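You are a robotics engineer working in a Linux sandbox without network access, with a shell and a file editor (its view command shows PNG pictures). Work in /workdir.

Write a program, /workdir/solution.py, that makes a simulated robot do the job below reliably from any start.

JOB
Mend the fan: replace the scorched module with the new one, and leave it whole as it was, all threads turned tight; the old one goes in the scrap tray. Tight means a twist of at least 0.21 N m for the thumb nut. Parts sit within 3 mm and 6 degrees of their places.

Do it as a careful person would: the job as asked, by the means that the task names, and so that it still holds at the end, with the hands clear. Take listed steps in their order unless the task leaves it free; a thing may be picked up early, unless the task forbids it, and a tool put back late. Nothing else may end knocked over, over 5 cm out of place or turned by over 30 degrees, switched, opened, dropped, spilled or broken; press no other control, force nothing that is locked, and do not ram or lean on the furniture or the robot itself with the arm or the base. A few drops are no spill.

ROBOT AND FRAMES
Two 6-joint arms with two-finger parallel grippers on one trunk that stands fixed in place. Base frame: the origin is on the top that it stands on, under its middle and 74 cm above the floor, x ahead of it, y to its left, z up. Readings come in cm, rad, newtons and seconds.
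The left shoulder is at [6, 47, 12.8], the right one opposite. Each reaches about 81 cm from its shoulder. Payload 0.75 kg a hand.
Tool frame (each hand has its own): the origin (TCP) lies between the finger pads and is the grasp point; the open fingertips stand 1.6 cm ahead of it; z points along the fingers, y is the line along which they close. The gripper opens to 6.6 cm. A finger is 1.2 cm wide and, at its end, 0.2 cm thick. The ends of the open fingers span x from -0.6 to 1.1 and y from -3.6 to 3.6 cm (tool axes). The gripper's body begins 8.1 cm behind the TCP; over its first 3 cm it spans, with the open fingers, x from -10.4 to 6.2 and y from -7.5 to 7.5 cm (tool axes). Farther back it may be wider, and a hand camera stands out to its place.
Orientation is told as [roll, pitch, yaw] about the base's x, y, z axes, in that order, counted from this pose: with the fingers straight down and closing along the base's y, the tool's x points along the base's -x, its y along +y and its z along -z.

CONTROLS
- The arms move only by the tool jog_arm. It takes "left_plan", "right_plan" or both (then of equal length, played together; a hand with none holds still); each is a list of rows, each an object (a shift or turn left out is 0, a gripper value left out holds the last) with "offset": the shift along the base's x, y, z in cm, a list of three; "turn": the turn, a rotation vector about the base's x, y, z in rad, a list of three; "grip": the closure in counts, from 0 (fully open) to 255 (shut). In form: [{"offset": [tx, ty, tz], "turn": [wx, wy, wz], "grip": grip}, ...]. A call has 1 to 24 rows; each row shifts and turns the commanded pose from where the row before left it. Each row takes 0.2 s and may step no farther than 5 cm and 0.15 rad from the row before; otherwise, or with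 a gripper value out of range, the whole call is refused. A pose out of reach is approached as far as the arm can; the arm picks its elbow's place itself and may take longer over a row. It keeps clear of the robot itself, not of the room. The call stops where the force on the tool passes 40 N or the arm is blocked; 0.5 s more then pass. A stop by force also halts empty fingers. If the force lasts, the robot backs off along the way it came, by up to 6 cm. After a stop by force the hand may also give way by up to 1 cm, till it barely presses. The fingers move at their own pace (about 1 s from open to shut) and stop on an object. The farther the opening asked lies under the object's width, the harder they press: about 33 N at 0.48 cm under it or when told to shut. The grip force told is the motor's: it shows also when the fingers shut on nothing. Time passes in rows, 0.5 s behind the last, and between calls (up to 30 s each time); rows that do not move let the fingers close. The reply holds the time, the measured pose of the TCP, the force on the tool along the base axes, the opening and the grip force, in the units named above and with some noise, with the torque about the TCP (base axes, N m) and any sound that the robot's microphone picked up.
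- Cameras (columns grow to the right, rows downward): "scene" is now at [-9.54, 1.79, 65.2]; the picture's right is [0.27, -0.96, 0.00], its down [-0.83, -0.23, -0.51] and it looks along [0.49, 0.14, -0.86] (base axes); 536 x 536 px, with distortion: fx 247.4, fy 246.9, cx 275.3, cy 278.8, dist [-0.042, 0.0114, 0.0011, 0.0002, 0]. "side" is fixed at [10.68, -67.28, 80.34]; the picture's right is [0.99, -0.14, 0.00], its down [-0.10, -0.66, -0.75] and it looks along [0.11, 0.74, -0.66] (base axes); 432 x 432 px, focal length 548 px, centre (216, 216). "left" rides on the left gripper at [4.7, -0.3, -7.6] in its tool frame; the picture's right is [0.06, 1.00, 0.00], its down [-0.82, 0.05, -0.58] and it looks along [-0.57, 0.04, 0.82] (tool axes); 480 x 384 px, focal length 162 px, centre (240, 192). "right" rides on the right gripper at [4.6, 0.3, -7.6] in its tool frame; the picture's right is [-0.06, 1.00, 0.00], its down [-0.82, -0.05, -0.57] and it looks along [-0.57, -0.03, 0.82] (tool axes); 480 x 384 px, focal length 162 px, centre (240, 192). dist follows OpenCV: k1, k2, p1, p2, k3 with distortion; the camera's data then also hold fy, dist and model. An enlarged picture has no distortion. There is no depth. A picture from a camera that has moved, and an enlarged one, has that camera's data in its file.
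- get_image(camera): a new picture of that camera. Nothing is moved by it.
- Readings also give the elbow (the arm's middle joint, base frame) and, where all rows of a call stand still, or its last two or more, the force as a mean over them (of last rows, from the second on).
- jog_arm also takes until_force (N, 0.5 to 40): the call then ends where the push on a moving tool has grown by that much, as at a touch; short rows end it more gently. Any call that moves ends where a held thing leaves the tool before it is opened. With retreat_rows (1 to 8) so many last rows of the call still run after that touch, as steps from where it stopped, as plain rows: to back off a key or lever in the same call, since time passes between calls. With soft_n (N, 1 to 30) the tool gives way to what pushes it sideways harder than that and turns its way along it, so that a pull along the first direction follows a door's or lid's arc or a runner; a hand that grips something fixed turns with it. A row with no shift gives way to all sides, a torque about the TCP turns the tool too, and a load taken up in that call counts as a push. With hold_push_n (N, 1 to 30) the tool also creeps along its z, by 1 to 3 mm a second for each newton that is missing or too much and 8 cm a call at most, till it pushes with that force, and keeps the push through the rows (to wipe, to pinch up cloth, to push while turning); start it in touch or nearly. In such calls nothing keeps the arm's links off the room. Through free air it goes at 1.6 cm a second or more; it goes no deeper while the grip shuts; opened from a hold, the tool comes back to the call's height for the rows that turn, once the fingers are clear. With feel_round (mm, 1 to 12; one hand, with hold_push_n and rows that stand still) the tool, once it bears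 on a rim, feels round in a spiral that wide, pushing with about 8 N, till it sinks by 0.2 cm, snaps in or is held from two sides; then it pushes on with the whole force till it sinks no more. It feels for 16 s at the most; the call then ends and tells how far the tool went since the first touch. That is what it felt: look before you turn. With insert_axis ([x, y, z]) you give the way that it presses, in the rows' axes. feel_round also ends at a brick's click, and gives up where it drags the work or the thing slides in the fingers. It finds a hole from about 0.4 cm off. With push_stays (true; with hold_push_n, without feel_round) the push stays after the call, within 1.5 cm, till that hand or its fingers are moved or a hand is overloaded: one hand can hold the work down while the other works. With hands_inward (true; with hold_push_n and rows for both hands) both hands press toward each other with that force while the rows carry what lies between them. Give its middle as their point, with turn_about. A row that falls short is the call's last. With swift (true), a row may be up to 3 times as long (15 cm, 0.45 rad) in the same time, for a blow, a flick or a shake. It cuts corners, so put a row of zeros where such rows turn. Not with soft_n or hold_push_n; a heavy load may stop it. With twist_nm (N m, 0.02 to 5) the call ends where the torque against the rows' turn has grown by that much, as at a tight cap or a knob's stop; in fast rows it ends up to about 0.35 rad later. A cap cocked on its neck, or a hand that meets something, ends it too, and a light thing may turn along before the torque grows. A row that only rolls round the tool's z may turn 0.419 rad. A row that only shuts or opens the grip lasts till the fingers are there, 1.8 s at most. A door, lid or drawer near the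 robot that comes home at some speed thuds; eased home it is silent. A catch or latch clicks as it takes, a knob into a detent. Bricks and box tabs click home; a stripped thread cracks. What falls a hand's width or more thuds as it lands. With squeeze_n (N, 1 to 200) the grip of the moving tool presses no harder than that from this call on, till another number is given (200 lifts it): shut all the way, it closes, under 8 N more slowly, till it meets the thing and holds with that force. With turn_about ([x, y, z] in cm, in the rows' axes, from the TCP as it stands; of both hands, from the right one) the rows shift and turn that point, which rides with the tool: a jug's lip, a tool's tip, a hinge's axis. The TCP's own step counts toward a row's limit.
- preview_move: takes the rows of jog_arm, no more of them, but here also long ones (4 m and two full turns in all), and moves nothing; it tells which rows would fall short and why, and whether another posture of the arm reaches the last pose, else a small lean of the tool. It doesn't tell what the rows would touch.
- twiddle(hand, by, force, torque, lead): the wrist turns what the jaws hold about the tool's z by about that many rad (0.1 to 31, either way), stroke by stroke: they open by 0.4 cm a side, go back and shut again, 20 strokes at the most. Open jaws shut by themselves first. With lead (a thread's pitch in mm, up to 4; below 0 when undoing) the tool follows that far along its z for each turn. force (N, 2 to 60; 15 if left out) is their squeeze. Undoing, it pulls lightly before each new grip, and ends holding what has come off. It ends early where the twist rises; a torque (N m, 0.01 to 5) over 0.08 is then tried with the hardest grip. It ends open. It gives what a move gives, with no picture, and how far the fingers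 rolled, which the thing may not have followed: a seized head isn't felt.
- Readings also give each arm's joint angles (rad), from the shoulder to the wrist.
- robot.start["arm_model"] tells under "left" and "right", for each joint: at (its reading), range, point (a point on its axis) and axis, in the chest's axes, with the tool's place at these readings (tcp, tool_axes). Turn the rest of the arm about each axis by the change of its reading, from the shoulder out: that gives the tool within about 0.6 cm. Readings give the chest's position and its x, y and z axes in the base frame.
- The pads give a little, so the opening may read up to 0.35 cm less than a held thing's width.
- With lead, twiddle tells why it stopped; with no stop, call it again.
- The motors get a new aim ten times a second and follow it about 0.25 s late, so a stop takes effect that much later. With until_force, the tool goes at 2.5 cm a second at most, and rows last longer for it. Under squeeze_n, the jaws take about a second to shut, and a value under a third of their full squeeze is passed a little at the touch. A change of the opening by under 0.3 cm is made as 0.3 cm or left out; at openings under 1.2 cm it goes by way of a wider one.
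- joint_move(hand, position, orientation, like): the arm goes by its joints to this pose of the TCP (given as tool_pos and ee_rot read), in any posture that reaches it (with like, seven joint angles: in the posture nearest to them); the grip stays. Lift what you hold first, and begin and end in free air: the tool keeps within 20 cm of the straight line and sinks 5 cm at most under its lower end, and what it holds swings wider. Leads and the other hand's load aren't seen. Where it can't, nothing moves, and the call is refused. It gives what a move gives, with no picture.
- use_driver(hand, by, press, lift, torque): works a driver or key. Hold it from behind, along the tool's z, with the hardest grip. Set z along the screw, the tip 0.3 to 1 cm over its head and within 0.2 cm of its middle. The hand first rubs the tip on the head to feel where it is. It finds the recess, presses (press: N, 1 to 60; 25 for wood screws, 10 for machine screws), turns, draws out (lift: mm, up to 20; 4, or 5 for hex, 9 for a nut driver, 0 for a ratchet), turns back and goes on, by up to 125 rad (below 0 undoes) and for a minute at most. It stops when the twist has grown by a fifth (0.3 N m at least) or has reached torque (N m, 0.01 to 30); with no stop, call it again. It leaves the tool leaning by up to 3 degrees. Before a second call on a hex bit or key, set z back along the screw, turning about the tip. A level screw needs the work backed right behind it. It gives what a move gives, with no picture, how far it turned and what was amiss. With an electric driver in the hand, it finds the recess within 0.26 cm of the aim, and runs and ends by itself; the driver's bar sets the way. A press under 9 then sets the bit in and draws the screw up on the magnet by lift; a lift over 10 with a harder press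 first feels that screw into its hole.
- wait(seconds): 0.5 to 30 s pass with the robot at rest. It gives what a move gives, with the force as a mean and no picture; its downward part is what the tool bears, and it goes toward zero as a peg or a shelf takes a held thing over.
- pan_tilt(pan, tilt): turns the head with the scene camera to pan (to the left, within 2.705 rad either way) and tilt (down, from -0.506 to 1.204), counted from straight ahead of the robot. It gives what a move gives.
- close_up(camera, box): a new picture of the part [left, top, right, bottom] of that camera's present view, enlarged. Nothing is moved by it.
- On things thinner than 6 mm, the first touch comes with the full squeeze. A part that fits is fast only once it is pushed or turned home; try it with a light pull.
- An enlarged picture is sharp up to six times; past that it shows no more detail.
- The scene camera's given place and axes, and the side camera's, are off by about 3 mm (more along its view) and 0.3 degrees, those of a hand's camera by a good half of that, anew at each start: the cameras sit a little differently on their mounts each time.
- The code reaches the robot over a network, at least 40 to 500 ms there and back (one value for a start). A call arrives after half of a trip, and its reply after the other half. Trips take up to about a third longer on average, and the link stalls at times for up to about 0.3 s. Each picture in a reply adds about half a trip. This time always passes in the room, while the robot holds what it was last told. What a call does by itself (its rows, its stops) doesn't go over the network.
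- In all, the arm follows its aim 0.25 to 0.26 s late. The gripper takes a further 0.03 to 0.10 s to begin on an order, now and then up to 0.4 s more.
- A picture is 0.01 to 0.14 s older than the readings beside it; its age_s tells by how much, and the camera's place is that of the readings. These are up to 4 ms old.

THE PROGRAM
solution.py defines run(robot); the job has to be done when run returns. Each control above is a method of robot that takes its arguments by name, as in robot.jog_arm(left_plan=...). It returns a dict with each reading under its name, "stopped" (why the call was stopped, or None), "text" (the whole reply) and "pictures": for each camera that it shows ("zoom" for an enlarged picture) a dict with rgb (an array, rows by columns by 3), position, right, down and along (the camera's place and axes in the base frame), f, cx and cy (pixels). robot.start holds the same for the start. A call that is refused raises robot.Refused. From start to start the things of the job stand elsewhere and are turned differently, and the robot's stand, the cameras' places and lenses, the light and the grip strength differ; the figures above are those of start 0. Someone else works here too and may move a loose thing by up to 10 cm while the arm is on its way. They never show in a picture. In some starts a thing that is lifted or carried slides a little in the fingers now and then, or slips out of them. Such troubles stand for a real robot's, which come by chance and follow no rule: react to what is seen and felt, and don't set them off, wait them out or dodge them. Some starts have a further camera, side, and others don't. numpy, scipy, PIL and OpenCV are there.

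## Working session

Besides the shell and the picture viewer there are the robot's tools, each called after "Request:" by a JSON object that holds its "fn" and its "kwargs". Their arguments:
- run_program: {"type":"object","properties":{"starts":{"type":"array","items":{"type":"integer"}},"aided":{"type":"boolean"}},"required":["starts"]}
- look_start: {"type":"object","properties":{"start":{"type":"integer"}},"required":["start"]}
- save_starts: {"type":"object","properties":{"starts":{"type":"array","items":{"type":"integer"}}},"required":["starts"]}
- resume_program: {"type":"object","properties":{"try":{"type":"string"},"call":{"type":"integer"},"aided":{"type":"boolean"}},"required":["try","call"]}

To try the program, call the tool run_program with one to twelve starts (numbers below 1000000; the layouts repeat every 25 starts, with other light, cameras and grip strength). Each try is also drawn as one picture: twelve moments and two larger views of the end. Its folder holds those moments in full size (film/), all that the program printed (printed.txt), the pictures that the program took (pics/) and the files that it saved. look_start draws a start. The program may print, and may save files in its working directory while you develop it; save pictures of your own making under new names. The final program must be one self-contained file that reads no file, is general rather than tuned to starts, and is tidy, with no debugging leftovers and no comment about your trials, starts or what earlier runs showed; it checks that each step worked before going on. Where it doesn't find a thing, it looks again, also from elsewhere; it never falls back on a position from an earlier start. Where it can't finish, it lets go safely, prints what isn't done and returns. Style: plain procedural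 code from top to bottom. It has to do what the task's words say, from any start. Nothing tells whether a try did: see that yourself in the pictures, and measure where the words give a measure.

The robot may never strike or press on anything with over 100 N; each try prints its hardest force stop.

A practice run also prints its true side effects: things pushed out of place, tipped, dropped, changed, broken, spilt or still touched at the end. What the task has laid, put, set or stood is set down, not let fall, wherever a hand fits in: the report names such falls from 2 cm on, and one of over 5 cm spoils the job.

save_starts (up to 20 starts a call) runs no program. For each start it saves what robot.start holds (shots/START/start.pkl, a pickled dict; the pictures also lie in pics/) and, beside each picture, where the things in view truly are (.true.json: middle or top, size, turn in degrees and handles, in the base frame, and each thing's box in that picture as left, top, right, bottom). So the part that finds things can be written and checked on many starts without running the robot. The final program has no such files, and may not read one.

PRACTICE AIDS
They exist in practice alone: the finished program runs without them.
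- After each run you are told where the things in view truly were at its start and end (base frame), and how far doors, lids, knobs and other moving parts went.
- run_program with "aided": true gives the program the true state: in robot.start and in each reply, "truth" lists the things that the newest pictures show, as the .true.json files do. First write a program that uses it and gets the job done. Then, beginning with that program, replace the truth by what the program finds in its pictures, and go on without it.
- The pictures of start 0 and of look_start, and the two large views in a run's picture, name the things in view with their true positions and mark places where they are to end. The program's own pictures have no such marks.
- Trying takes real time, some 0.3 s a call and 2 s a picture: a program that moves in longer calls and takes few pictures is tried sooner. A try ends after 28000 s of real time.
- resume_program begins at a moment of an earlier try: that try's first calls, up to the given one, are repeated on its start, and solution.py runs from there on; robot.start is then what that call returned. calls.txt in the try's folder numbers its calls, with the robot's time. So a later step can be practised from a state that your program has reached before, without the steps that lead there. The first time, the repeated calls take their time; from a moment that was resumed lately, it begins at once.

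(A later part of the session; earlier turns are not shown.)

```bash
cd /workdir && cat b_see.py
```

```text
# ---------------------------------------------------------------- shapes of the things

DARK, BRIGHT, WARM = ("grey", -1), ("grey", 1), ("warm", 1)
MODULE_SEAT, HEAD_SEAT, NUT_SEAT, NUT_ON_TIP, STUD_TOP = 6.2, 6.8, 11.25, 11.87, 12.2
REST_TOP, TRAY_FLOOR, FINGER_LENGTH = 1.4, 0.4, 1.6


def rectangle(half_x, half_y, corner=0.0):
    arcs = []
    for quarter, (sx, sy) in enumerate(((1, 1), (-1, 1), (-1, -1), (1, -1))):
        angles = (quarter + np.linspace(0, 1, 4 if corner else 1)) * np.pi / 2
        arcs.append(np.c_[sx * (half_x - corner) + corner * np.cos(angles), sy * (half_y - corner) + corner * np.sin(angles)])
    return np.vstack(arcs + [arcs[0][:1]])


def circle(radius, count):
    angles = np.linspace(0, 2 * np.pi, count + 1)
    return radius * np.c_[np.cos(angles), np.sin(angles)]


def outline(paths, height, shade, near=None, step=0.2, probe=(0.35, 0.35), exact=True):
    """Points along level paths that have the thing on their left. Sides that face the camera show at the height `near`."""
    points, normals = [], []
    for path in np.array(paths, float):
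        for a, b in zip(path[:-1], path[1:]):
            length = np.linalg.norm(b - a)
            count = max(1, int(length / step))
            points += [[*(a + (b - a) * (k + 0.5) / count), height] for k in range(count)]
            normals += [[(b - a)[1] / length, -(b - a)[0] / length, 0.0]] * count
    return {"points": np.array(points), "normals": np.array(normals), "drop": 0.0 if near is None else height - near,
            "shade": shade, "probe": probe, "exact": exact}


def block(half_x, half_y, low, high, y=0.0):
    return np.array([[-half_x, y - half_y, low], [half_x, y + half_y, high]])


def solid(outlines, blocks, folds):
    """A shape: what shows of it, what it hides, and in how many turns it looks the same."""
    return {"outlines": outlines, "blocks": blocks, "folds": folds}


def stack(*layers):
    """One shape out of (shape, height) pairs."""
    return solid([dict(line, points=line["points"] + z * UP) for shape, z in layers for line in shape["outlines"]],
                 [corners + z * UP for shape, z in layers for corners in shape["blocks"]],
                 min(shape["folds"] for shape, _ in layers))


FOOT = solid([outline([rectangle(6.2, 4.17, 1.3)], 0.6, DARK, step=0.3, probe=(0.3, 0.7))],
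             [block(3.2, 0.9, 0.7, 5.2), block(3.0, 1.9, 5.0, 6.1), block(0.4, 0.4, MODULE_SEAT, STUD_TOP)], 2)
OLD_MODULE = solid([outline([rectangle(2.2, 2.2)], 0.6, WARM)], [block(2.15, 2.15, 0.0, 0.5)], 4)
NEW_MODULE = solid([outline([rectangle(2.2, 2.2)], 0.6, BRIGHT)], OLD_MODULE["blocks"], 4)
HEAD = solid([outline([rectangle(2.7, 2.19)], 4.45, DARK, near=np.nan),
              outline([circle(0.5, 12) + [0.0, -5.4]], 2.5, WARM, probe=(0.4, 0.6), exact=False)],
             [block(2.65, 2.15, 0.6, 4.4), block(1.3, 1.1, 1.1, 3.7, y=-3.3), block(7.7, 0.5, 1.8, 3.2, y=-5.0)], 1)
NUT = solid([outline([circle(1.535, 36)], 1.58, WARM)], [block(1.2, 1.2, 0.0, 1.4)], 12)
LOOSE_HEAD = solid([outline([rectangle(2.7, 2.19)], 4.45, DARK, near=0.3), HEAD["outlines"][1]], HEAD["blocks"], 1)
LOOSE_NUT = solid([outline([circle(1.535, 36)], 1.58, WARM, near=0.1),
                   outline([circle(0.3, 8)], 1.58, DARK, probe=(0.3, 0.6), exact=False)], NUT["blocks"], 12)
REST_END = np.array([[2.3, -1.4], [3.5, -1.4], [3.5, 1.4], [2.3, 1.4]])
MODULE_ON_REST = stack((NEW_MODULE, REST_TOP), (solid([outline([REST_END, -REST_END], REST_TOP, WARM, exact=False)], [], 2), 0.0))
TRAY = solid([outline([rectangle(6.5, 5.0, 1.0)], 2.2, BRIGHT, step=0.5, probe=(0.2, 0.45)),
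              outline([rectangle(6.1, 4.6, 0.7)], 2.2, DARK, step=0.5, probe=(0.4, 0.2), exact=False)], [], 2)
HAND_BODY = np.array([block(1.2, 3.9, -FINGER_LENGTH, 40.0), block(2.2, 5.2, 2.5, 40.0), block(2.5, 7.5, 7.0, 40.0),
                      [[-6.2, -2.2, 7.2], [0.0, 2.2, 40.0]], [[0.0, -2.8, 8.0], [10.4, 2.8, 40.0]]])
FINGER_END = np.array([[-0.70, 3.70], [-0.79, 3.355], [0.28, 3.355], [0.95, 3.70]])
FINGERTIPS = solid([outline([path], -FINGER_LENGTH, DARK, step=0.08, probe=(0.15, 0.15))
                    for path in (FINGER_END, FINGER_END[::-1] * [1, -1])], [], 1)


# ---------------------------------------------------------------- cameras

def from_tool(view, tcp, tool):
    """A hand's view as it is with the tool at this pose."""
    eye, axes = state[view["hand"]]["mount"]
    return dict(view, tcp=tcp, tool=tool, eye=tcp + tool @ eye, axes=axes @ tool.T)


def tilted(view, tilt):
    return from_tool(view, view["tcp"], matrix([*tilt, 0.0]) @ view["tool"]) if view["hand"] else view


def as_view(picture, hand=None):
    rgb = picture["rgb"].astype(np.float32)
    view = {"hand": hand, "f": picture["f"], "centre": np.array([picture["cx"], picture["cy"]]),
            "eye": np.array(picture["position"], float), "axes": orthonormal([picture["right"], picture["down"], picture["along"]]),
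            "rgb": rgb, "grey": np.log(rgb.mean(axis=2) + 8), "warm": 0.5 * np.log((rgb[..., 0] + 12) / (rgb[..., 2] + 12))}
    if not hand:
        return view
    eye, axes = state[hand]["told_mount"]
    tool = view["axes"].T @ axes
    view.update(opening=float(read(hand, "grip_width")), held=state[hand]["held"])
    return from_tool(view, view["eye"] - tool @ eye, true_axes(hand, tool))


def project(view, points):
    rays = (points - view["eye"]) @ view["axes"].T
    return view["centre"] + view["f"] * rays[..., :2] / np.maximum(rays[..., 2:], 0.1)


def placed(points, place):
    return points @ spin(place[3]).T + place[:3]


def box_around(view, points, size):
    """The part of a picture of this size that shows the points."""
    pixels = project(view, points)
    low, high = pixels.min(axis=0), pixels.max(axis=0)
    half = size / 2 * np.clip(((high - low) / size).max(), 1 / 6, 1)
    middle = np.clip((low + high) / 2, half, size - half)
    return np.r_[middle - half, middle + half].tolist()


def hand_view(hand, shape, place, margin, in_hand=False):
    """An enlarged picture of a shape at a place: on the table, or in the frame of the hand held fingers down."""
    position, axes = tool_pose(hand)
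    pose = (np.zeros(3), FINGERS_DOWN) if in_hand else (position, true_axes(hand, axes))
    points = np.vstack([line["points"] + margin * line["normals"] for line in shape["outlines"]])
    lens = state[hand]["lens"]
    box = box_around(from_tool(dict(lens, hand=hand), *pose), placed(points, place), 2 * lens["centre"])
    view = as_view(call("close_up", camera=hand, box=box)["pictures"]["zoom"], hand)
    return from_tool(dict(view, held=None), *pose) if in_hand else view


def table_view(middle, reach):
    """A picture of a part of the table from the head."""
    call("pan_tilt", pan=float(np.arctan2(middle[1], max(middle[0], 0) + 10)), tilt=1.15)
    whole = as_view(call("get_image", camera="scene")["pictures"]["scene"])
    points = np.c_[middle[:2] + circle(max(reach, 28.0), 8), np.zeros(9)]
    box = box_around(whole, points, np.array(whole["rgb"].shape[1::-1]))
    return without_paper(as_view(call("close_up", camera="scene", box=box)["pictures"]["zoom"]))


def without_paper(view):
    """A view with any large sheet of paper blanked out: its drawings look like the parts."""
    pale = (view["grey"] > np.median(view["grey"]) + 0.3) & (np.abs(view["warm"] - np.median(view["warm"])) < 0.15)
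    blank = np.zeros(pale.shape, np.uint8)
    for contour in cv2.findContours(pale.astype(np.uint8), cv2.RETR_EXTERNAL, cv2.CHAIN_APPROX_SIMPLE)[0]:
        if cv2.contourArea(contour) > 170 * (view["f"] / view["eye"][2]) ** 2:
            cv2.fillPoly(blank, [cv2.convexHull(contour)], 1)
    return dict(view, **{channel: np.where(blank, np.float32(np.nan), view[channel]) for channel in ("grey", "warm")})


# ---------------------------------------------------------------- finding shapes in pictures

def sample(image, pixels):
    at = (pixels - 0.5).astype(np.float32)
    return cv2.remap(image, at[..., 0], at[..., 1], cv2.INTER_LINEAR, borderMode=cv2.BORDER_CONSTANT, borderValue=np.nan)


def crosses(eye, points, blocks, beyond):
    """Which rays from the eye pass through a block before they have gone `beyond` times the way to their point."""
    way = points - eye + 1e-9
    hit = np.zeros(len(points), bool)
    for low, high in blocks:
        a, b = (low - eye) / way, (high - eye) / way
        enter, leave = np.minimum(a, b).max(axis=1), np.maximum(a, b).min(axis=1)
        hit |= (leave > np.maximum(enter, 0)) & (enter < beyond)
    return hit


def behind_hand(view, points):
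    """Which points the fingers, or the part between them, hide."""
    eye, points = ((p - view["tcp"]) @ view["tool"] @ FINGERS_DOWN for p in (view["eye"], points))
    gap = view["opening"] / 2 - 0.25
    fingers = [block(half_x, 3.0, low, high, y=side * (gap + 3.0))
               for side in (-1, 1) for half_x, low, high in ((0.9, -1.9, 0.0), (1.7, 0.0, 2.5), (2.6, 2.5, 7.0))]
    hidden = crosses(eye, points, fingers, 1.1)
    if view["held"]:
        hold = view["held"]["hold"]
        eye, points = ((p - hold[:3]) @ spin(hold[3]) for p in (eye, points))
        hidden |= crosses(eye, points, [corners + [[-0.2], [0.2]] for corners in view["held"]["shape"]["blocks"]], 1.0)
    return hidden


def in_sight(view, shape, place):
    """The outlines of a shape at a place, cut down to the points that the view can show."""
    eye = spin(-place[3]) @ (view["eye"] - place[:3])
    seen = []
    for line in shape["outlines"]:
        points, normals = line["points"].copy(), line["normals"]
        points[((eye - points) * normals).sum(axis=1) > 0.0, 2] -= line["drop"]
        keep = np.isfinite(points[:, 2])
        points, normals = points[keep], normals[keep]
        beside = points + 0.2 * normals
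        pixels = project(view, placed(points, place))
        keep = ((pixels > 5) & (pixels < np.array(view["rgb"].shape[1::-1]) - 5)).all(axis=1)
        if line["exact"]:
            keep &= ~crosses(eye, beside, shape["blocks"], 50 if line["shade"] is DARK else 0.99)
        if view["hand"]:
            keep &= ~behind_hand(view, placed(beside, place))
        if keep.sum() > 3:
            seen.append(dict(line, points=points[keep], normals=normals[keep]))
    return seen


def flatten(view, image, middle, height, cells, pitch):
    """A picture redrawn on a level plane, as a square of 2 cells + 1 on a side with x along its rows."""
    steps = np.arange(-cells, cells + 1) * pitch
    x, y = np.meshgrid(middle[0] + steps, middle[1] + steps)
    size = view["f"] * pitch / np.linalg.norm(np.r_[middle[:2], height] - view["eye"])
    return sample(cv2.GaussianBlur(image, (0, 0), max(0.6 * size, 0.5)), project(view, np.dstack([x, y, np.full(x.shape, height)])))


def contrast_maps(view, lines, middle, yaws, cells, pitch):
    """For every outline, yaw and shift on the table: how well the picture shows the contrast expected across it."""
    margin = int((max(np.hypot(*line["points"][:, :2].T).max() for line in lines) + 1) / pitch) + 2
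    side, planes = 2 * cells + 1, {}
    maps = np.zeros((len(lines), len(yaws), side, side), np.float32)
    for n, line in enumerate(lines):
        channel, sign = line["shade"]
        every = max(1, len(line["points"]) // 40)
        points, normals = line["points"][::every], line["normals"][::every]
        for z in set(points[:, 2]):
            planes[z] = flatten(view, view[channel], middle, middle[2] + z, cells + margin, pitch) * np.float32(4 * sign)
        for k, yaw in enumerate(yaws):
            inner, outer = (np.round((points + d * normals) @ spin(yaw).T / pitch).astype(int) + margin
                            for d in (-line["probe"][0], line["probe"][1]))
            for z, a, b in zip(points[:, 2], inner, outer):
                step = planes[z][a[1]:a[1] + side, a[0]:a[0] + side] - planes[z][b[1]:b[1] + side, b[0]:b[0] + side]
                maps[n, k] += np.fmax(np.minimum(step, 1), -0.3) / len(points)
            maps[n, k] = cv2.GaussianBlur(maps[n, k], (3, 3), 0.15 / pitch)
    return maps


def candidates(view, shape, middle, reach):
    """The three likeliest places of a shape within a wide reach, at any yaw."""
    pitch = 0.3
    cells, yaws = int(reach / pitch), np.arange(0, 2 * np.pi / shape["folds"], 0.12)
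    total = np.zeros((len(yaws), 2 * cells + 1, 2 * cells + 1))
    for some in np.array_split(np.arange(len(yaws)), len(yaws) // 4):
        lines = in_sight(view, shape, np.r_[middle[:3], yaws[some].mean()]) or shape["outlines"]
        total[some] = contrast_maps(view, lines, middle, yaws[some], cells, pitch).mean(axis=0)
    for _ in range(3):
        k, row, column = np.unravel_index(total.argmax(), total.shape)
        yield np.array([middle[0] + (column - cells) * pitch, middle[1] + (row - cells) * pitch, middle[2], yaws[k]])
        total[:, max(row - 12, 0):row + 13, max(column - 12, 0):column + 13] = -np.inf


def summit(scores):
    """The index of the highest score; where the top is flat, of its middle."""
    top = np.argwhere(scores > scores.max() - 0.015)
    return top[np.argmin(((top - top.mean(axis=0)) ** 2).sum(axis=1))]


def match(view, shape, place, reach, turn, slack):
    """A shape's outlines near a place, each with its own best place within a slack of the others, and their mean score."""
    lines = in_sight(view, shape, place)
    if not lines:
        return [], [place], 0.0
    pitch = 0.125
    cells, spare = int((reach + slack) / pitch), int(slack / pitch)
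    yaws = place[3] + np.arange(-int(turn / 0.05), int(turn / 0.05) + 1) * 0.05
    maps = contrast_maps(view, lines, place, yaws, cells, pitch)
    total = maximum_filter(maps, (1, 1, 2 * spare + 1, 2 * spare + 1)).sum(axis=0) + 0.1 * maps.sum(axis=0)
    k, row, column = summit(total)
    top, left = max(row - spare, 0), max(column - spare, 0)
    windows, places = maps[:, k, top:row + spare + 1, left:column + spare + 1], []
    for window in windows:
        r, c = summit(window)
        places.append(np.array([place[0] + (left + c - cells) * pitch, place[1] + (top + r - cells) * pitch, place[2], yaws[k]]))
    return lines, places, windows.max(axis=(1, 2)).mean()


def edges_near(view, line, place, reach):
    """The sharp edges across an outline's points: the whole outline is shifted onto the best first, then each point."""
    pixels = project(view, placed(line["points"], place))
    outward, along = ((project(view, placed(line["points"] + 0.01 * way, place)) - pixels) / 0.01
                      for way in (line["normals"], np.cross(UP, line["normals"])))
    along /= np.linalg.norm(along, axis=1)[:, None]
    across = along[:, ::-1] * [1, -1]
    across *= np.sign((across * outward).sum(axis=1))[:, None]
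    scale = (across * outward).sum(axis=1)
    half = int(2 * (1.8 * reach * scale.max() + 8))
    steps = np.arange(-half, half + 1) / 2
    channel, sign = line["shade"]
    image = (view["rgb"] @ np.float32([1, 0, -1] if channel == "warm" else [1 / 3] * 3)) * -sign
    profile = np.mean([sample(image, pixels[:, None] + t * along[:, None] + steps[:, None] * across[:, None])
                       for t in range(-4, 5)], axis=0)
    rise = np.nan_to_num(np.gradient(profile, axis=1)) * 2
    rise = gaussian_filter1d(rise, 1.5, axis=1) - 0.9 * gaussian_filter1d(rise, 6.0, axis=1)
    shifts = np.array([(x, y) for x in np.linspace(-1, 1, 25) for y in np.linspace(-1, 1, 25)])
    moved = scale[:, None] * (line["normals"][:, :2] @ shifts.T) * reach
    strength = maximum_filter(np.sqrt(rise.clip(0, 9)), (1, 1 + 2 * int(reach * scale.mean() / 6)))
    votes = np.take_along_axis(strength, np.round(2 * moved).astype(int) + half, axis=1).sum(axis=0)
    apart = steps - moved[:, np.argmax(votes * (1 - 0.05 * (shifts ** 2).sum(axis=1))), None]
    apart /= np.maximum(reach * scale / 4, 2.0)[:, None]
    peaks = (rise > np.roll(rise, 1, axis=1)) & (rise >= np.roll(rise, -1, axis=1)) & (np.abs(apart) <= 1)
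    best = np.argmax(rise * peaks * np.exp(-0.5 * apart ** 2), axis=1).clip(1, len(steps) - 2)
    before, at, after = (rise[np.arange(len(best)), best + d] for d in (-1, 0, 1))
    offset = steps[best] + 0.25 * (before - after) / np.minimum(before - 2 * at + after, -1e-6)
    good = peaks[np.arange(len(best)), best] & (at > max(0.4, 0.06 * np.percentile(at, 75)))
    return line["points"][good], (pixels + offset[:, None] * across)[good], (across / scale[:, None])[good]


def solve(view, marks, values, prior, doubt, loose):
    """The place (x, y, z, yaw) and the tilt of the tool that bring marked points onto their edges, and what each misses by."""
    points, pixels, across = marks

    def misses(v):
        return ((project(tilted(view, v[4:]), placed(points, v)) - pixels) * across).sum(axis=1)

    weights = 1.0
    for _ in range(3):
        values = least_squares(lambda v: np.r_[weights * misses(v) / 0.05, (v - prior) / doubt], values, method="lm", max_nfev=100).x
        weights = 1 / np.sqrt(1 + (misses(values) / loose) ** 2)
    return values, misses(values)


def refine(view, shape, values, prior, doubt, reaches):
    """Draw a shape onto the sharp edges, in ever narrower steps. Returns its place and the share of its edges found."""
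    for reach in reaches:
        seen = tilted(view, values[4:])
        lines = [line for line in in_sight(seen, shape, values) if line["exact"]]
        if not lines:
            return prior, 0.0
        marks = [np.vstack(part) for part in zip(*(edges_near(seen, line, values, reach) for line in lines))]
        values, misses = solve(view, marks, values, prior, doubt, max(reach / 8, 0.02))
    return values, (np.abs(misses) < 0.04).sum() / sum(len(line["points"]) for line in lines)


def fit(view, shape, prior, doubt, reach, turn, slack):
    """Fit a shape to a view. Returns its place with the tool's tilt, its contrast score and the share of its edges found."""
    values = prior
    for wide in (reach, slack):
        seen = tilted(view, values[4:])
        lines, places, _ = match(seen, shape, values[:4], wide, turn, slack)
        if not lines:
            return prior, 0.0, 0.0
        points = np.vstack([line["points"] for line in lines] * 2)
        pixels = np.vstack([project(seen, placed(line["points"], at)) for line, at in zip(lines, places)] * 2)
        size = np.linalg.norm(placed(points, places[0]) - seen["eye"], axis=1)[:, None] / view["f"] / 3
        marks = points, pixels, size * np.repeat(np.eye(2), len(points) // 2, axis=0)
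        values, _ = solve(view, marks, np.r_[np.mean(places, axis=0), values[4:]], prior, doubt, 0.1)
    values, share = max((refine(view, shape, start, prior, doubt, (0.9, 0.4, 0.2, 0.1)[first:])
                         for start in (values, prior) for first in (0, 1)), key=lambda found: found[1])
    return values, match(tilted(view, values[4:]), shape, values[:4], 0.13, 0.0, 0.13)[2], share
```

```bash
cd /workdir && sed -n 1,420p c_job.py
```

```text
# ---------------------------------------------------------------- moving about

TRAVEL_HEIGHT, REST_HEIGHT = 18.5, 31.0
ROLL_LIMIT = 2.9
EASY_REACH, LOW_REACH = 49.0, 55.0
TOUCH = 7.5


def from_shoulder(hand, point):
    """The distance and the direction of a point from a shoulder, seen from above."""
    way = point[..., :2] - state[hand]["points"][0, :2]
    return np.linalg.norm(way, axis=-1), np.arctan2(way[..., 1], way[..., 0])


def wrist_twist(hand):
    """How far the wrist is turned from the middle of its range, counter-clockwise as seen from above."""
    return wrap(read(hand, "ee_rot")[2] - from_shoulder(hand, read(hand, "tool_pos"))[1])


def hand_for(place, preferred):
    """The preferred hand if it reaches a place, or else the nearer one."""
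    return min(HANDS, key=lambda hand: (max(from_shoulder(hand, place)[0], LOW_REACH), hand != preferred))


def highest(hand, position, axes):
    """The position, lowered as far as needed for the arm to reach it with some ease, and the joint angles about there."""
    spare = spin(from_shoulder(hand, position)[1]) @ [0.5, 0.0, 0.8]
    for sink in np.arange(0.0, max(position[2] - 14.5, 0.1), 0.5):
        q = inverse(hand, position + spare - sink * UP, axes)
        if q is not None:
            return position - sink * UP, q
    raise Mishap(f"the {hand} arm cannot reach {np.round(position, 1)}")


def pose_for(hand, place, height, turn):
    """The pose that brings the held part, or else the grasp point, to a height over a place and a turn against it."""
    hold = state[hand]["held"]["hold"] if state[hand]["held"] else np.zeros(6)
    yaw = spin(place[3] + turn - hold[3])
    position = place[:3] + height * UP - yaw @ hold[:3]
    wanted = axes = yaw @ matrix([*hold[4:], 0.0]) @ FINGERS_DOWN
    for _ in range(3):
        axes = matrix(-wrist_axes(hand, highest(hand, position, axes)[1]) @ state[hand]["wrist_error"]) @ wanted
    return position, axes


def travel(hand, position, axes, within=0.06):
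    """Go to a pose, with the other hand out of the way; unless it is close by, the way leads over everything on the table."""
    clear_off("right" if hand == "left" else "left")
    here, here_axes = tool_pose(hand)
    if np.hypot(*(position - here)[:2]) > 1.2 or np.linalg.norm(rotvec(axes @ here_axes.T)) > 0.3:
        height = max(TRAVEL_HEIGHT, here[2], position[2])
        if height > here[2] + 0.5:
            move(hand, highest(hand, np.r_[here[:2], height], here_axes)[0], here_axes)
        move(hand, highest(hand, np.r_[position[:2], height], axes)[0], axes)
    settle(hand, highest(hand, position, axes)[0], axes, within)


def clear_off(hand):
    """Raise a hand and take it to its side, out of the head's view."""
    position, axes = tool_pose(hand)
    rest = np.r_[state[hand]["points"][0, :2] * [1.0, 0.92] + [24.0, 0.0], REST_HEIGHT]
    if np.linalg.norm(position - rest) < 9.0:
        return
    raised = np.r_[position[:2], max(position[2], REST_HEIGHT)]
    if inverse(hand, raised + 4 * UP, axes) is None:
        move(hand, highest(hand, np.r_[position[:2], max(position[2], TRAVEL_HEIGHT)], axes)[0], axes)
        raised, axes, _ = forward(hand, joints(hand) - [0.0, 0.22, 0.0, 0.0, 0.0, 0.0])
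    move(hand, raised, axes)
    move(hand, rest + max(raised[2] - REST_HEIGHT, 0.0) * UP, FINGERS_DOWN, 3.0)


def lower(hand, position, axes, step):
    """Go straight down to a pose in small steps, until something is in the way. Returns the height still missing."""
    stalls = 0
    for _ in range(60):
        z = read(hand, "tool_pos")[2]
        way = min(z - position[2], step)
        if way < 0.1:
            break
        move(hand, np.r_[position[:2], z - way], axes)
        stalls = stalls + 1 if z - read(hand, "tool_pos")[2] < 0.4 * way else 0
        push = read(hand, "contact_force")[2]
        if push + 2.2 * stalls > TOUCH:
            press(hand, min(3.0 - push, 0.0))
            break
    return read(hand, "tool_pos")[2] - position[2]


def lift(hand, position, axes, step):
    """Go straight up to a pose in small steps."""
    for _ in range(30):
        z = read(hand, "tool_pos")[2]
        if z > position[2] - 0.1:
            return
        move(hand, np.r_[position[:2], min(z + step, position[2])], axes)
    raise Mishap("the hand is held down")


def set_grip(hand, opening):
    play(hand, [{"grip": int(255 * (1 - min(opening / FULL_OPENING, 1)))}])


def roll(hand, angle, step, **options):
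    """Turn the tool about its own axis, counter-clockwise as seen from above."""
    count = int(abs(angle) / step) + 1
    return play(hand, [{"turn": (state[hand]["aim"][1][:, 2] * -angle / count).tolist()}] * count, **options)


# ---------------------------------------------------------------- finding things

WIDE_AREAS = np.array([[18.0, 17.0, 0.0], [22.0, -15.0, 0.0], [35.0, 30.0, 0.0], [5.0, 30.0, 0.0]])
SMALL_AREAS = np.array([[26.0, 12.0, 0.0], [10.0, 18.0, 0.0], [28.0, 32.0, 0.0], [26.0, -12.0, 0.0], [10.0, -18.0, 0.0]])


def new_site(name, shape, look, score, place=None):
    """A thing on the table: its shape, its look from afar, the contrast score that it has to reach and its place (x, y, z, yaw)."""
    return {"name": name, "shape": shape, "look": look, "score": score, "place": place, "home": None}


def overhead_view(middle, reach):
    """A picture of a part of the table from a hand held high over it."""
    hand = hand_for(middle, state["worker"])
    distance, direction = from_shoulder(hand, middle)
    position = middle + spin(direction) @ [np.clip(distance, 22.0, 42.0) - distance, 0.0, REST_HEIGHT]
    travel(hand, position, spin(direction) @ FINGERS_DOWN, 1.0)
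    return without_paper(hand_view(hand, NUT, np.r_[middle, 0.0], reach))


def guesses(site):
    """Places within reach where a thing seems to be, in one view after another: around its last place, then all over the table."""
    shape, last = site["look"], site["place"]
    searches = [(table_view, middle, 30.0) for middle in WIDE_AREAS] + [(overhead_view, middle, 13.0) for middle in SMALL_AREAS]
    if last is not None:
        searches = [(viewer, np.r_[last[:2], 0.0], 13.0) for viewer in (table_view, overhead_view)] + searches
    for viewer, middle, reach in searches:
        for hand in HANDS:
            clear_off(hand)
        view = viewer(middle, reach + 4.0)
        found = [match(view, shape, place, 0.6, 0.1, 0.0) for place in candidates(view, shape, middle, reach)]
        for _, (place, *_), score in sorted(found, key=lambda each: -each[2]):
            if score > site["score"] and min(from_shoulder(hand, place)[0] for hand in HANDS) < LOW_REACH + 1.5:
                yield place if last is None else np.r_[place[:3], last[3] + wrap(place[3] - last[3], 2 * np.pi / shape["folds"])]
    raise Mishap(f"the {site['name']} is not to be seen")


def observe(hand, site, reach, lean=0.002):
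    """Measure a thing with a hand's camera. Returns its place and the tilt of the tool, or None if it is not there."""
    view = hand_view(hand, site["shape"], site["place"], reach + 1.2)
    values, score, share = fit(view, site["shape"], np.r_[site["place"], 0.0, 0.0], np.array([5.0, 5.0, 0.5, 0.3, lean, lean]),
                               reach, 0.1 + 0.06 * reach, 0.4 + 7 * lean)
    return values if share > 0.48 and score + share > site["score"] + 0.55 else None


def look_down(hand, site, reach):
    """Measure a thing from travelling height, with the wrist straight."""
    place = site["place"]
    travel(hand, *pose_for(hand, np.r_[place[:2], 0.0, from_shoulder(hand, place)[1]], TRAVEL_HEIGHT, 0.0), 0.3)
    return observe(hand, site, reach, 0.01 if state[hand]["calibrated"] else 0.1)


def seek(site):
    """Look for a thing until a hand's camera bears a guess out."""
    for place in guesses(site):
        values = look_down(hand_for(place, state["worker"]), dict(site, place=place), 3.0)
        if values is not None:
            site["place"] = site["home"] = values[:4]
            return


def check_hold(hand):
    """Measure where the held part lies in the hand; it may have slid down. Returns whether it has been made out."""
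    part = state[hand]["held"]
    view = hand_view(hand, part["shape"], part["hold"], 1.4, in_hand=True)
    for slide in (0.0, 0.6, 1.2, 1.8):
        values, _, share = fit(view, part["shape"], part["hold"] - [0.0, 0.0, slide, 0.0, 0.0, 0.0],
                               np.array([0.5, 0.1, 0.5, 0.03, 0.003, 0.05]), 0.8, 0.0, 0.13)
        if share > 0.65:
            part["hold"] = values
            return True
    return False


def obstacles(site):
    """Points on top of the head's post and of the things that lie around a site."""
    points = [np.c_[circle(2.3, 12), np.full(13, REST_HEIGHT)]]
    for other in [state["fan"], state["tray"]] + [part["site"] for part in state["parts"]]:
        if other is not None and other is not site and other["place"] is not None:
            ridges = [np.linspace([*low[:2], high[2]], high, 9) for low, high in other["shape"]["blocks"]]
            points.append(placed(np.vstack([line["points"] for line in other["shape"]["outlines"]] + ridges), other["place"]))
    return np.vstack(points)


def awkwardness(hand, site, turns):
    """For each turn of the hand down at a site: how far it twists the wrist, and how near the hand comes to other things."""
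    held = state[hand]["held"]
    yaws = site["place"][3] + np.array(turns) - (held["hold"][3] if held else 0.0)
    twists = np.abs(wrap(yaws - from_shoulder(hand, site["place"])[1]))
    around = obstacles(site) - site["place"][:3] - 2.0 * UP
    gaps = np.array([min(np.maximum(low - points, points - high).max(axis=1).min() for low, high in HAND_BODY)
                     for points in (around @ spin(yaw) for yaw in yaws)])
    return 100 * (twists > ROLL_LIMIT) + twists + 5 * np.maximum(1.5 - gaps, 0.0)


def line_up(hand, site, heights, turns, lean=0.002, level=0, extra_cost=0.0):
    """Come down over a site, correcting by the hand's camera at each of the heights; it is sought anew if it has gone.

    Returns the turn chosen and the tilt of the tool as it was last seen.
    """
    turn, searches = None, 0
    for _ in range(14):
        if turn is None:
            turn = turns[np.argmin(awkwardness(hand, site, turns) + extra_cost)]
        travel(hand, *pose_for(hand, site["place"], heights[level], turn), 0.06 if level == len(heights) - 1 else 0.15)
        if state[hand]["held"] and not check_hold(hand):
            raise Mishap(f"the {state[hand]['held']['name']} lies askew in the fingers")
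        values = observe(hand, site, 1.0 if level else 3.0, lean)
        shift = np.inf if values is None else np.hypot(*(values[:2] - site["place"][:2]))
        if values is not None:
            site.update(place=values[:4], home=values[:4] if site["home"] is None else site["home"])
        elif level == 0:
            searches += 1
            if searches > 2:
                break
            seek(site)
        if shift > 0.7:
            level, turn = 0, None
        elif level < len(heights) - 1:
            level += 1
        else:
            return turn, values[4:]
    raise Mishap(f"the hand does not come into line with the {site['name']}")


def free_spot(part, hands):
    """A place on the bare table with room for a part, within the reach of these hands."""
    for hand in HANDS:
        clear_off(hand)
    fan, pitch, cells = state["fan"]["place"], 0.5, 80
    middle = np.r_[fan[:2] + np.mean([state[hand]["points"][0, :2] for hand in hands], axis=0), 0.0] / 2
    view = table_view(middle, cells * pitch)
    grey, warm = (flatten(view, view[channel], middle, 0.0, cells, pitch) for channel in ("grey", "warm"))
    bare = ((np.hypot(*np.gradient(grey)) + np.hypot(*np.gradient(warm)) < 0.06)
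            & (np.abs(grey - np.nanmedian(grey)) < 0.6) & (np.abs(warm - np.nanmedian(warm)) < 0.1))
    room, headroom = (distance_transform_edt(np.pad(mask, 1))[1:-1, 1:-1] * pitch for mask in (bare, np.isfinite(grey)))
    spots = middle[:2] + np.dstack(np.meshgrid(*[np.arange(-cells, cells + 1) * pitch] * 2))
    to_fan, direction = np.linalg.norm(spots - fan[:2], axis=2), from_shoulder(hands[0], spots)[1]
    margins = [headroom - 9, to_fan - 7 - part["span"], np.linalg.norm(spots, axis=2) - 7 - part["span"], spots[..., 0] + 5]
    for hand in hands:
        margins += [from_shoulder(hand, spots)[0] - 21, LOW_REACH - 2 - from_shoulder(hand, spots)[0]]
    rows, columns = np.indices(room.shape)
    for x, y, radius in part["room"]:
        shift = (x + 1j * y) * np.exp(1j * direction) / pitch
        margins.append(map_coordinates(room, [rows + shift.imag, columns + shift.real], order=1) - radius)
    margin = np.min(margins, axis=0)
    merit = np.minimum(margin, 2.5) - 0.06 * np.abs(to_fan - 24) + 0.06 * np.minimum(headroom, 18)
    best = np.unravel_index(np.argmax(merit), margin.shape)
    if margin[best] < -1.0:
        raise Mishap(f"there is no room on the table for the {part['name']}")
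    return np.r_[spots[best], 0.0, direction[best]]


# ---------------------------------------------------------------- calibration

def calibrate(hand, site):
    """Find how the camera sits on the hand, from the fingertips, and how the hand leans, from a thing that stands level."""
    arm = state[hand]
    height = max(line["points"][:, 2].max() for line in site["shape"]["outlines"]) / 2 + 10.5
    set_grip(hand, FULL_OPENING)
    for twist in () if arm["calibrated"] else (0.0, 0.7, -0.7, 1.4, -1.4, 2.1):
        turn = from_shoulder(hand, site["place"])[1] + twist - site["place"][3]
        travel(hand, *pose_for(hand, site["place"], 20.0, turn), 0.5)
        view = dict(hand_view(hand, FINGERTIPS, np.zeros(4), 0.9, in_hand=True), hand=None)
        values, _, share = fit(view, FINGERTIPS, np.zeros(6), np.array([0.3, 0.3, 0.3, 0.01, 1.0, 1.0]), 0.7, 0.0, 0.13)
        if share > 0.85:
            arm["mount"] = (arm["mount"][0] - FINGERS_DOWN @ values[:3], arm["mount"][1])
            break
    _, tilt = line_up(hand, site, [height + 3.0], [0.0, np.pi], lean=0.1)
    arm["wrist_error"] += np.linalg.solve(wrist_axes(hand, joints(hand)), [*tilt, 0.0])
    for _ in range(3):
        rolls, readings = [], []
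        for quarter in (0.0, np.pi / 2, np.pi):
            turn, tilt = line_up(hand, site, [height], quarter + np.array([0.0, -0.5, 0.5]), lean=0.02)
            rolls.append([1.0, np.exp(1j * (site["place"][3] + turn))])
            readings.append([complex(*site["place"][:2]), complex(*tilt)])
        (steady, turning), misfit = np.linalg.lstsq(rolls, readings, rcond=None)[:2]
        if misfit[0] < 0.15 ** 2 and misfit[1] < 0.012 ** 2 and abs(turning[0]) < 0.3:
            arm["wrist_error"] += np.linalg.solve(wrist_axes(hand, joints(hand)), [steady[1].real, steady[1].imag, 0.0])
            skew = FINGERS_DOWN @ matrix([turning[1].real, turning[1].imag, 0.0]) @ FINGERS_DOWN
            arm["mount"] = (skew @ arm["mount"][0] - FINGERS_DOWN @ [turning[0].real, turning[0].imag, 0.0], arm["mount"][1] @ skew.T)
            break
    arm["calibrated"] = True


# ---------------------------------------------------------------- handling parts

def new_part(name, shape, look, stud_seat, width, grasp_height, grip_turns, span, room):
    """A loose part: its height on the stud, how it is gripped, how far it juts out and the discs (x, y, radius) that it covers."""
    return {"name": name, "shape": shape, "look": look, "stud_seat": stud_seat, "width": width, "grasp_height": grasp_height,
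            "grip_turns": np.array(grip_turns), "span": span, "room": room, "site": None, "seat": 0.0, "last": None, "tried": []}


def site_for(part, place):
    return new_site(part["name"], part["shape"], part["look"], 0.55, place)


def record(part, site, seat=0.0):
    """Note at which site and height a part lies, and what the fan looks like then."""
    fan = state["fan"]
    part.update(site=site, seat=seat)
    layers = sorted(((each["shape"], each["seat"]) for each in state["parts"] if each["site"] is fan), key=lambda layer: layer[1])
    fan["shape"] = fan["look"] = stack((FOOT, 0.0), *(layers[1:] or layers))


def grasp(hand, part, height):
    """Shut the fingers on a part whose underside lies this far below the grasp point."""
    set_grip(hand, 0.0)
    if not grips(hand, part):
        raise Mishap(f"the fingers have missed the {part['name']}")
    part["hold"] = np.array([0.0, 0.0, -height, 0.0, 0.0, 0.0])
    state[hand]["held"] = part


def let_go(hand):
    part, state[hand]["held"] = state[hand]["held"], None
    if part:
        part["last"] = np.r_[read(hand, "tool_pos")[:2], 0.0, 0.0]
    set_grip(hand, read(hand, "grip_width") + 1.6)


def take(hand, part):
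    """Grip a part where it lies and raise it straight up, clear of the stud if it is on it.

    A flat part is gripped as deep as the fingertips can go beside it. A grip that has failed is not the first choice again.
    """
    site, seat, fan, folds = part["site"], part["seat"], state["fan"], part["shape"]["folds"]
    turns = part["grip_turns"] if site is fan or folds == 1 else np.arange(folds) * 2 * np.pi / folds
    cost = 2.0 * np.array([part["tried"].count(turn) for turn in turns]) + (awkwardness(hand, fan, turns) if folds == 1 else 0.0)
    part["tried"].append(turns[np.argmin(awkwardness(hand, site, turns) + cost)])
    if site is not fan:
        part.update(site=None, last=site["place"])
    set_grip(hand, part["width"] + 1.8)
    spare = max(FINGER_LENGTH + 0.4 - part["grasp_height"], 0.0)
    height = seat + part["grasp_height"] + spare
    turn, _ = line_up(hand, site, [max(height + 7.0, 15.0), height + 2.6, height], turns, 0.01, extra_cost=cost)
    position, axes = pose_for(hand, site["place"], height, turn)
    settle(hand, position, axes)
    if spare:
        lower(hand, position - spare * UP, axes, 0.2)
    grasp(hand, part, read(hand, "tool_pos")[2] - site["place"][2] - seat)
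    part["hold"][3], part["tried"] = wrap(-turn, 2 * np.pi / folds), []
    record(part, None)
    lift(hand, position + (STUD_TOP - seat + 0.8 if site is fan else 1.5) * UP, axes, 0.5)


def lies_at(hand, part, place):
    """Whether the hand's camera sees a part at this place."""
    values = observe(hand, dict(site_for(part, place), score=0.4), 1.0)
    return values is not None and np.hypot(*(values[:2] - place[:2])) < 0.8 and abs(values[2] - place[2]) < 0.45


def set_down(hand, place):
    """Lower the held part at a place until it rests there, let go and see that it lies there."""
    part = state[hand]["held"]
    travel(hand, *pose_for(hand, place, 4.0, 0.0), 0.2)
    check_hold(hand)
    position, axes = pose_for(hand, place, 0.0, 0.0)
    lower(hand, position + 1.0 * UP, axes, 0.6)
    if not 0.1 < lower(hand, position - 1.5 * UP, axes, 0.25) < 2.8:
        raise Mishap(f"the {part['name']} does not come to rest on the table")
    let_go(hand)
    place = np.r_[place[:2], read(hand, "tool_pos")[2] - max(-part["hold"][2], FINGER_LENGTH), place[3]]
    lift(hand, position + 3.5 * UP, axes, 1.2)
    if not lies_at(hand, part, place):
        raise Mishap(f"the {part['name']} does not lie where it was put")
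    record(part, site_for(part, place))


def put_on_stud(hand):
    """Lower the held part over the stud's tip, trying all round if it does not go on, and let go of it on its seat."""
    part, fan = state[hand]["held"], state["fan"]
    depth = STUD_TOP - part["stud_seat"]
    turns = [0.0] if part["shape"]["folds"] == 1 else part["grip_turns"]
    for count, aside in enumerate(np.vstack([np.zeros((2, 2)), circle(0.2, 6)[1:]])):
        turns = [line_up(hand, fan, STUD_TOP + np.array([2.0, 0.6]), turns, level=min(count, 1))[0]]
        tip, axes = pose_for(hand, fan["place"] + [*aside, 0.0, 0.0], STUD_TOP, turns[0])
        settle(hand, tip + 0.6 * UP, axes, 0.04)
        if lower(hand, tip - min(depth, 0.8) * UP, axes, 0.2) < min(depth, 0.8) / 2 + 0.05:
            lower(hand, tip - (depth - 1.6) * UP, axes, 0.4)
            if 0.3 < lower(hand, tip - (depth + 0.8) * UP, axes, 0.2) < 1.25:
                break
        lift(hand, tip + 0.6 * UP, axes, 0.4)
    else:
        raise Mishap(f"the {part['name']} does not go onto the stud")
    let_go(hand)
    lift(hand, read(hand, "tool_pos") + 2.6 * UP, axes, 0.9)
    if not lies_at(hand, part, fan["place"] + [0.0, 0.0, part["stud_seat"], 0.0]):
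        raise Mishap(f"the {part['name']} does not sit on the stud")
    record(part, fan, part["stud_seat"])


def free_hands():
    """Put down what the hands still hold, open them and raise them."""
    for hand in HANDS:
        part, (position, axes) = state[hand]["held"], tool_pose(hand)
        carrying = part and grips(hand, part)
        if carrying and part["site"]:
            lower(hand, position - 1.5 * UP, axes, 0.25)
        if not carrying or part["site"]:
            let_go(hand)
        if position[2] < TRAVEL_HEIGHT:
            lift(hand, highest(hand, np.r_[position[:2], TRAVEL_HEIGHT], axes)[0], axes, 0.8)
        if state[hand]["held"]:
            set_down(hand, free_spot(part, [hand]))


def locate(part):
    """Find a part that has left the hand: it has dropped onto the stud or beside it, or lies on the table."""
    fan = state["fan"]
```

```bash
cd /workdir && sed -n 421,1000p c_job.py
```

```text
    seated = fan["place"] + [0.0, 0.0, part["stud_seat"], 0.0]
    if np.hypot(*(part["last"] - seated)[:2]) < 3.0:
        values = look_down(state["worker"], dict(site_for(part, seated), score=0.4), 2.0)
        if values is not None and np.linalg.norm(values[:3] - seated[:3]) < 0.55:
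            return record(part, fan, part["stud_seat"])
        if values is not None:
            return record(part, dict(site_for(part, values[:4]), score=0.4))
    site = site_for(part, part["last"])
    seek(site)
    record(part, site)


# ---------------------------------------------------------------- the thumb nut

STROKE = 5.4
PITCH = 0.1
TIGHT, WRIST_FRICTION = 0.21, 0.08


def grip_nut(hand, nut, twist):
    """Shut the fingers on the nut where it sits on the stud, with the wrist twisted so far from the middle of its range."""
    fan, height = state["fan"], nut["seat"] + nut["grasp_height"]
    position, axes = tool_pose(hand)
    near = np.linalg.norm(fan["place"][:3] + height * UP - position) < 1.2
    if near:
        lift(hand, np.r_[position[:2], fan["place"][2] + height], axes, 0.4)
        roll(hand, twist - wrist_twist(hand), 0.41)
    else:
        set_grip(hand, nut["width"] + 1.6)
    for _ in range(3):
        yaw = fan["place"][3]
        turn = from_shoulder(hand, fan["place"])[1] + twist - yaw
        line_up(hand, fan, [height + 3.0, height], [turn], 0.01, int(near))
        if abs(fan["place"][3] - yaw) < 0.15:
            break
    settle(hand, *pose_for(hand, fan["place"], height, turn), 0.04)
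    grasp(hand, nut, nut["grasp_height"])


def bear_down(hand, force):
    """Press the fan onto the table by its nut, so that it does not turn along. Returns the push that has been added."""
    added = 0.0
    for _ in range(4):
        missing = min(force - read(hand, "contact_force")[2], 10.0, force + 10.0 - added)
        if missing > 1.5:
            press(hand, missing)
            added += missing
    return added


def turn_nut(hand, nut, angle, step, force, **options):
    """Give the gripped nut one stroke. Returns whether the twist has ended it."""
    start, added = wrist_twist(hand), bear_down(hand, force)
    stopped = roll(hand, angle, step, **options)
    if not stopped:
        press(hand, -added)
    record(nut, nut["site"], np.clip(nut["seat"] + PITCH * (wrist_twist(hand) - start) / (2 * np.pi), NUT_SEAT, NUT_ON_TIP))
    return stopped


def unscrew(hand, nut):
    """Undo the nut until it can be raised without the fan coming along."""
    fan = state["fan"]
    for _ in range(16):
        grip_nut(hand, nut, -STROKE / 2)
        step, force = (0.1, 15.0) if nut["seat"] == NUT_SEAT else (0.3, 10.0)
        turn_nut(hand, nut, STROKE, step, force)
        if nut["seat"] == NUT_ON_TIP:
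            position, axes = tool_pose(hand)
            record(nut, None)
            lift(hand, position + 1.2 * UP, axes, 0.4)
            values = observe(hand, fan, 1.0)
            if values is not None and values[2] < fan["place"][2] + 0.5:
                return
            record(nut, fan, NUT_ON_TIP)
            lower(hand, position - 0.5 * UP, axes, 0.3)
        let_go(hand)
    raise Mishap("the thumb nut does not come off")


def tighten(hand, nut):
    """Turn the nut in small steps, reading the twist after each. Returns whether it has got tight.

    The readings hold the wrist's own friction too, and the fingers' if they slide down onto the head.
    """
    grip_nut(hand, nut, 0.3)
    height, added, twists = read(hand, "tool_pos")[2], bear_down(hand, 15.0), [0.0, 0.0]
    while len(twists) < 18 and np.mean(twists[-3:]) - WRIST_FRICTION < TIGHT + 0.09:
        roll(hand, -0.035, 0.02)
        twists.append(read(hand, "wrist_torque")[2])
    slid = read(hand, "tool_pos")[2] < height - 0.35
    press(hand, -added)
    let_go(hand)
    return np.mean(twists[-3:]) - WRIST_FRICTION > TIGHT + 0.03 and not slid


def screw_down(nut):
    """Run the nut down until it bears, then tighten it."""
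    hand = state["worker"]
    for _ in range(16):
        grip_nut(hand, nut, STROKE / 2)
        bears = turn_nut(hand, nut, -STROKE, 0.11, 12.0, twist_nm=0.1)
        let_go(hand)
        if bears and tighten(hand, nut):
            return
    raise Mishap("the thumb nut does not get tight")


def shift_fan(nut):
    """Carry the whole fan by its tight nut, just off the table, to the place where it was found or a little nearer to the arm."""
    fan, hand = state["fan"], state["worker"]
    distance, direction = from_shoulder(hand, fan["home"])
    goal = fan["home"] + np.r_[spin(direction)[:, 0] * np.clip(EASY_REACH - distance, -3.8, 0.0), 0.0]
    grip_nut(hand, nut, 0.0)
    position, axes = tool_pose(hand)
    turn = read(hand, "ee_rot")[2] - fan["place"][3]
    lift(hand, position + 0.8 * UP, axes, 0.4)
    position, axes = pose_for(hand, goal, nut["seat"], turn)
    move(hand, position + 0.8 * UP, axes, 0.12)
    fan["place"] = goal
    settle(hand, position + 0.8 * UP, axes, 0.2)
    lower(hand, position - 1.0 * UP, axes, 0.25)
    let_go(hand)


# ---------------------------------------------------------------- the job

def survey(nut, rest):
    """Find the things, choose the hand that is to work on the fan, and draw the fan nearer if that hand hardly reaches it."""
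    fan = state["fan"]
    for site in (fan, rest, state["tray"]):
        if site["place"] is None:
            site["place"] = next(guesses(site))
    hand = state["worker"] = min(HANDS, key=lambda each: from_shoulder(each, fan["place"])[0])
    calibrate(hand, fan)
    if from_shoulder(hand, fan["place"])[0] > EASY_REACH + 2.5:
        shift_fan(nut)
        calibrate(hand, fan)


def has_arrived(part, goal):
    site = part["site"]
    if state["fan"] is site or state["fan"] is goal:
        return site is goal
    if goal is None:
        return site["place"][2] < 3.0
    return (np.abs((site["place"] - goal["place"])[:3] @ spin(goal["place"][3])) < [5.0, 3.5, 1.2]).all()


def bring(part, goal):
    """Bring a part onto the fan's stud, into the tray or, with no goal, onto the table; one hand may pass it to the other there."""
    fan, worker = state["fan"], state["worker"]
    receiver = hand_for(goal["place"], worker) if goal is state["tray"] else worker
    for _ in range(3):
        if has_arrived(part, goal):
            return
        hand = worker if part["site"] is fan else hand_for(part["site"]["place"], receiver)
        spot = free_spot(part, [receiver, hand]) if goal is None or hand != receiver else None
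        if not state[hand]["calibrated"]:
            calibrate(hand, part["site"])
        if part["site"] is fan and part["shape"] is NUT:
            unscrew(hand, part)
        else:
            take(hand, part)
        if spot is not None:
            set_down(hand, spot)
        elif goal is fan:
            put_on_stud(hand)
        else:
            turn, _ = line_up(hand, goal, [12.0], [np.pi / 2, -np.pi / 2])
            set_down(hand, goal["place"] + [0.0, 0.0, TRAY_FLOOR + 0.3, turn])
    raise Mishap(f"the {part['name']} has not come to its place")


def inspect(nut):
    """Look the whole fan over from above, and stand it back in its place if the work has drawn it away."""
    fan, hand = state["fan"], state["worker"]
    for _ in range(3):
        line_up(hand, fan, [TRAVEL_HEIGHT], [0.0, np.pi], 0.01)
        if not lies_at(hand, nut, fan["place"] + [0.0, 0.0, NUT_SEAT, 0.0]):
            raise Mishap("the thumb nut does not sit down on the head")
        away = fan["place"] - fan["home"]
        if np.hypot(*away[:2]) < 4.3 and abs(away[3]) < 0.3:
            return
        shift_fan(nut)
    raise Mishap("the fan does not stand in its place")


def recover():
    free_hands()
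    for part in state["parts"]:
        if part["site"] is None:
            locate(part)


def persist(remedy, step, *arguments):
    """Do a step, starting it again after the remedy if something goes wrong. Returns whether it has been done."""
    for attempt in range(6):
        try:
            if attempt:
                remedy()
            step(*arguments)
            return True
        except (Mishap, ValueError) as reason:
            print(f"Trouble: {reason}")
    return False


def run(robot):
    set_up(robot)
    disc, blades = [(0.0, 0.0, 4.5)], [(x, -5.0, 2.8) for x in (-6.5, -3.0, 0.0, 3.0, 6.5)]
    nut = new_part("thumb nut", NUT, LOOSE_NUT, NUT_ON_TIP, 2.95, 2.1, np.arange(4) * np.pi / 2, 7.0, disc)
    head = new_part("fan head", HEAD, LOOSE_HEAD, HEAD_SEAT, 5.35, 4.0, [np.pi / 2, -np.pi / 2], 9.0, [(0.0, 0.0, 5.5)] + blades)
    old = new_part("scorched module", OLD_MODULE, OLD_MODULE, MODULE_SEAT, 4.35, 1.25, [0.0, np.pi], 6.0, disc)
    new = new_part("new module", NEW_MODULE, NEW_MODULE, MODULE_SEAT, 4.35, 1.25, [0.0, np.pi], 6.0, disc)
    fan = new_site("fan", FOOT, FOOT, 0.62)
    rest = new_site("new module", MODULE_ON_REST, MODULE_ON_REST, 0.65)
    tray = new_site("scrap tray", TRAY, TRAY, 0.47)
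    state.update(fan=fan, tray=tray, parts=[nut, head, old, new], worker=HANDS[0])
    for part, site, seat in ((old, fan, MODULE_SEAT), (head, fan, HEAD_SEAT), (nut, fan, NUT_SEAT), (new, rest, REST_TOP)):
        record(part, site, seat)
    steps = [("find the things", survey, nut, rest),
             ("take the thumb nut off", bring, nut, None),
             ("take the head off", bring, head, None),
             ("put the scorched module in the tray", bring, old, tray),
             ("put the new module on", bring, new, fan),
             ("put the head back", bring, head, fan),
             ("put the thumb nut back", bring, nut, fan),
             ("tighten the thumb nut", screw_down, nut),
             ("check the mended fan", inspect, nut)]
    while steps and persist(recover, *steps[0][1:]):
        steps.pop(0)
    if steps:
        print("Not done: " + "; ".join(step[0] for step in steps))
    persist(free_hands, free_hands)
    for hand in HANDS:
        persist(free_hands, clear_off, hand)
```

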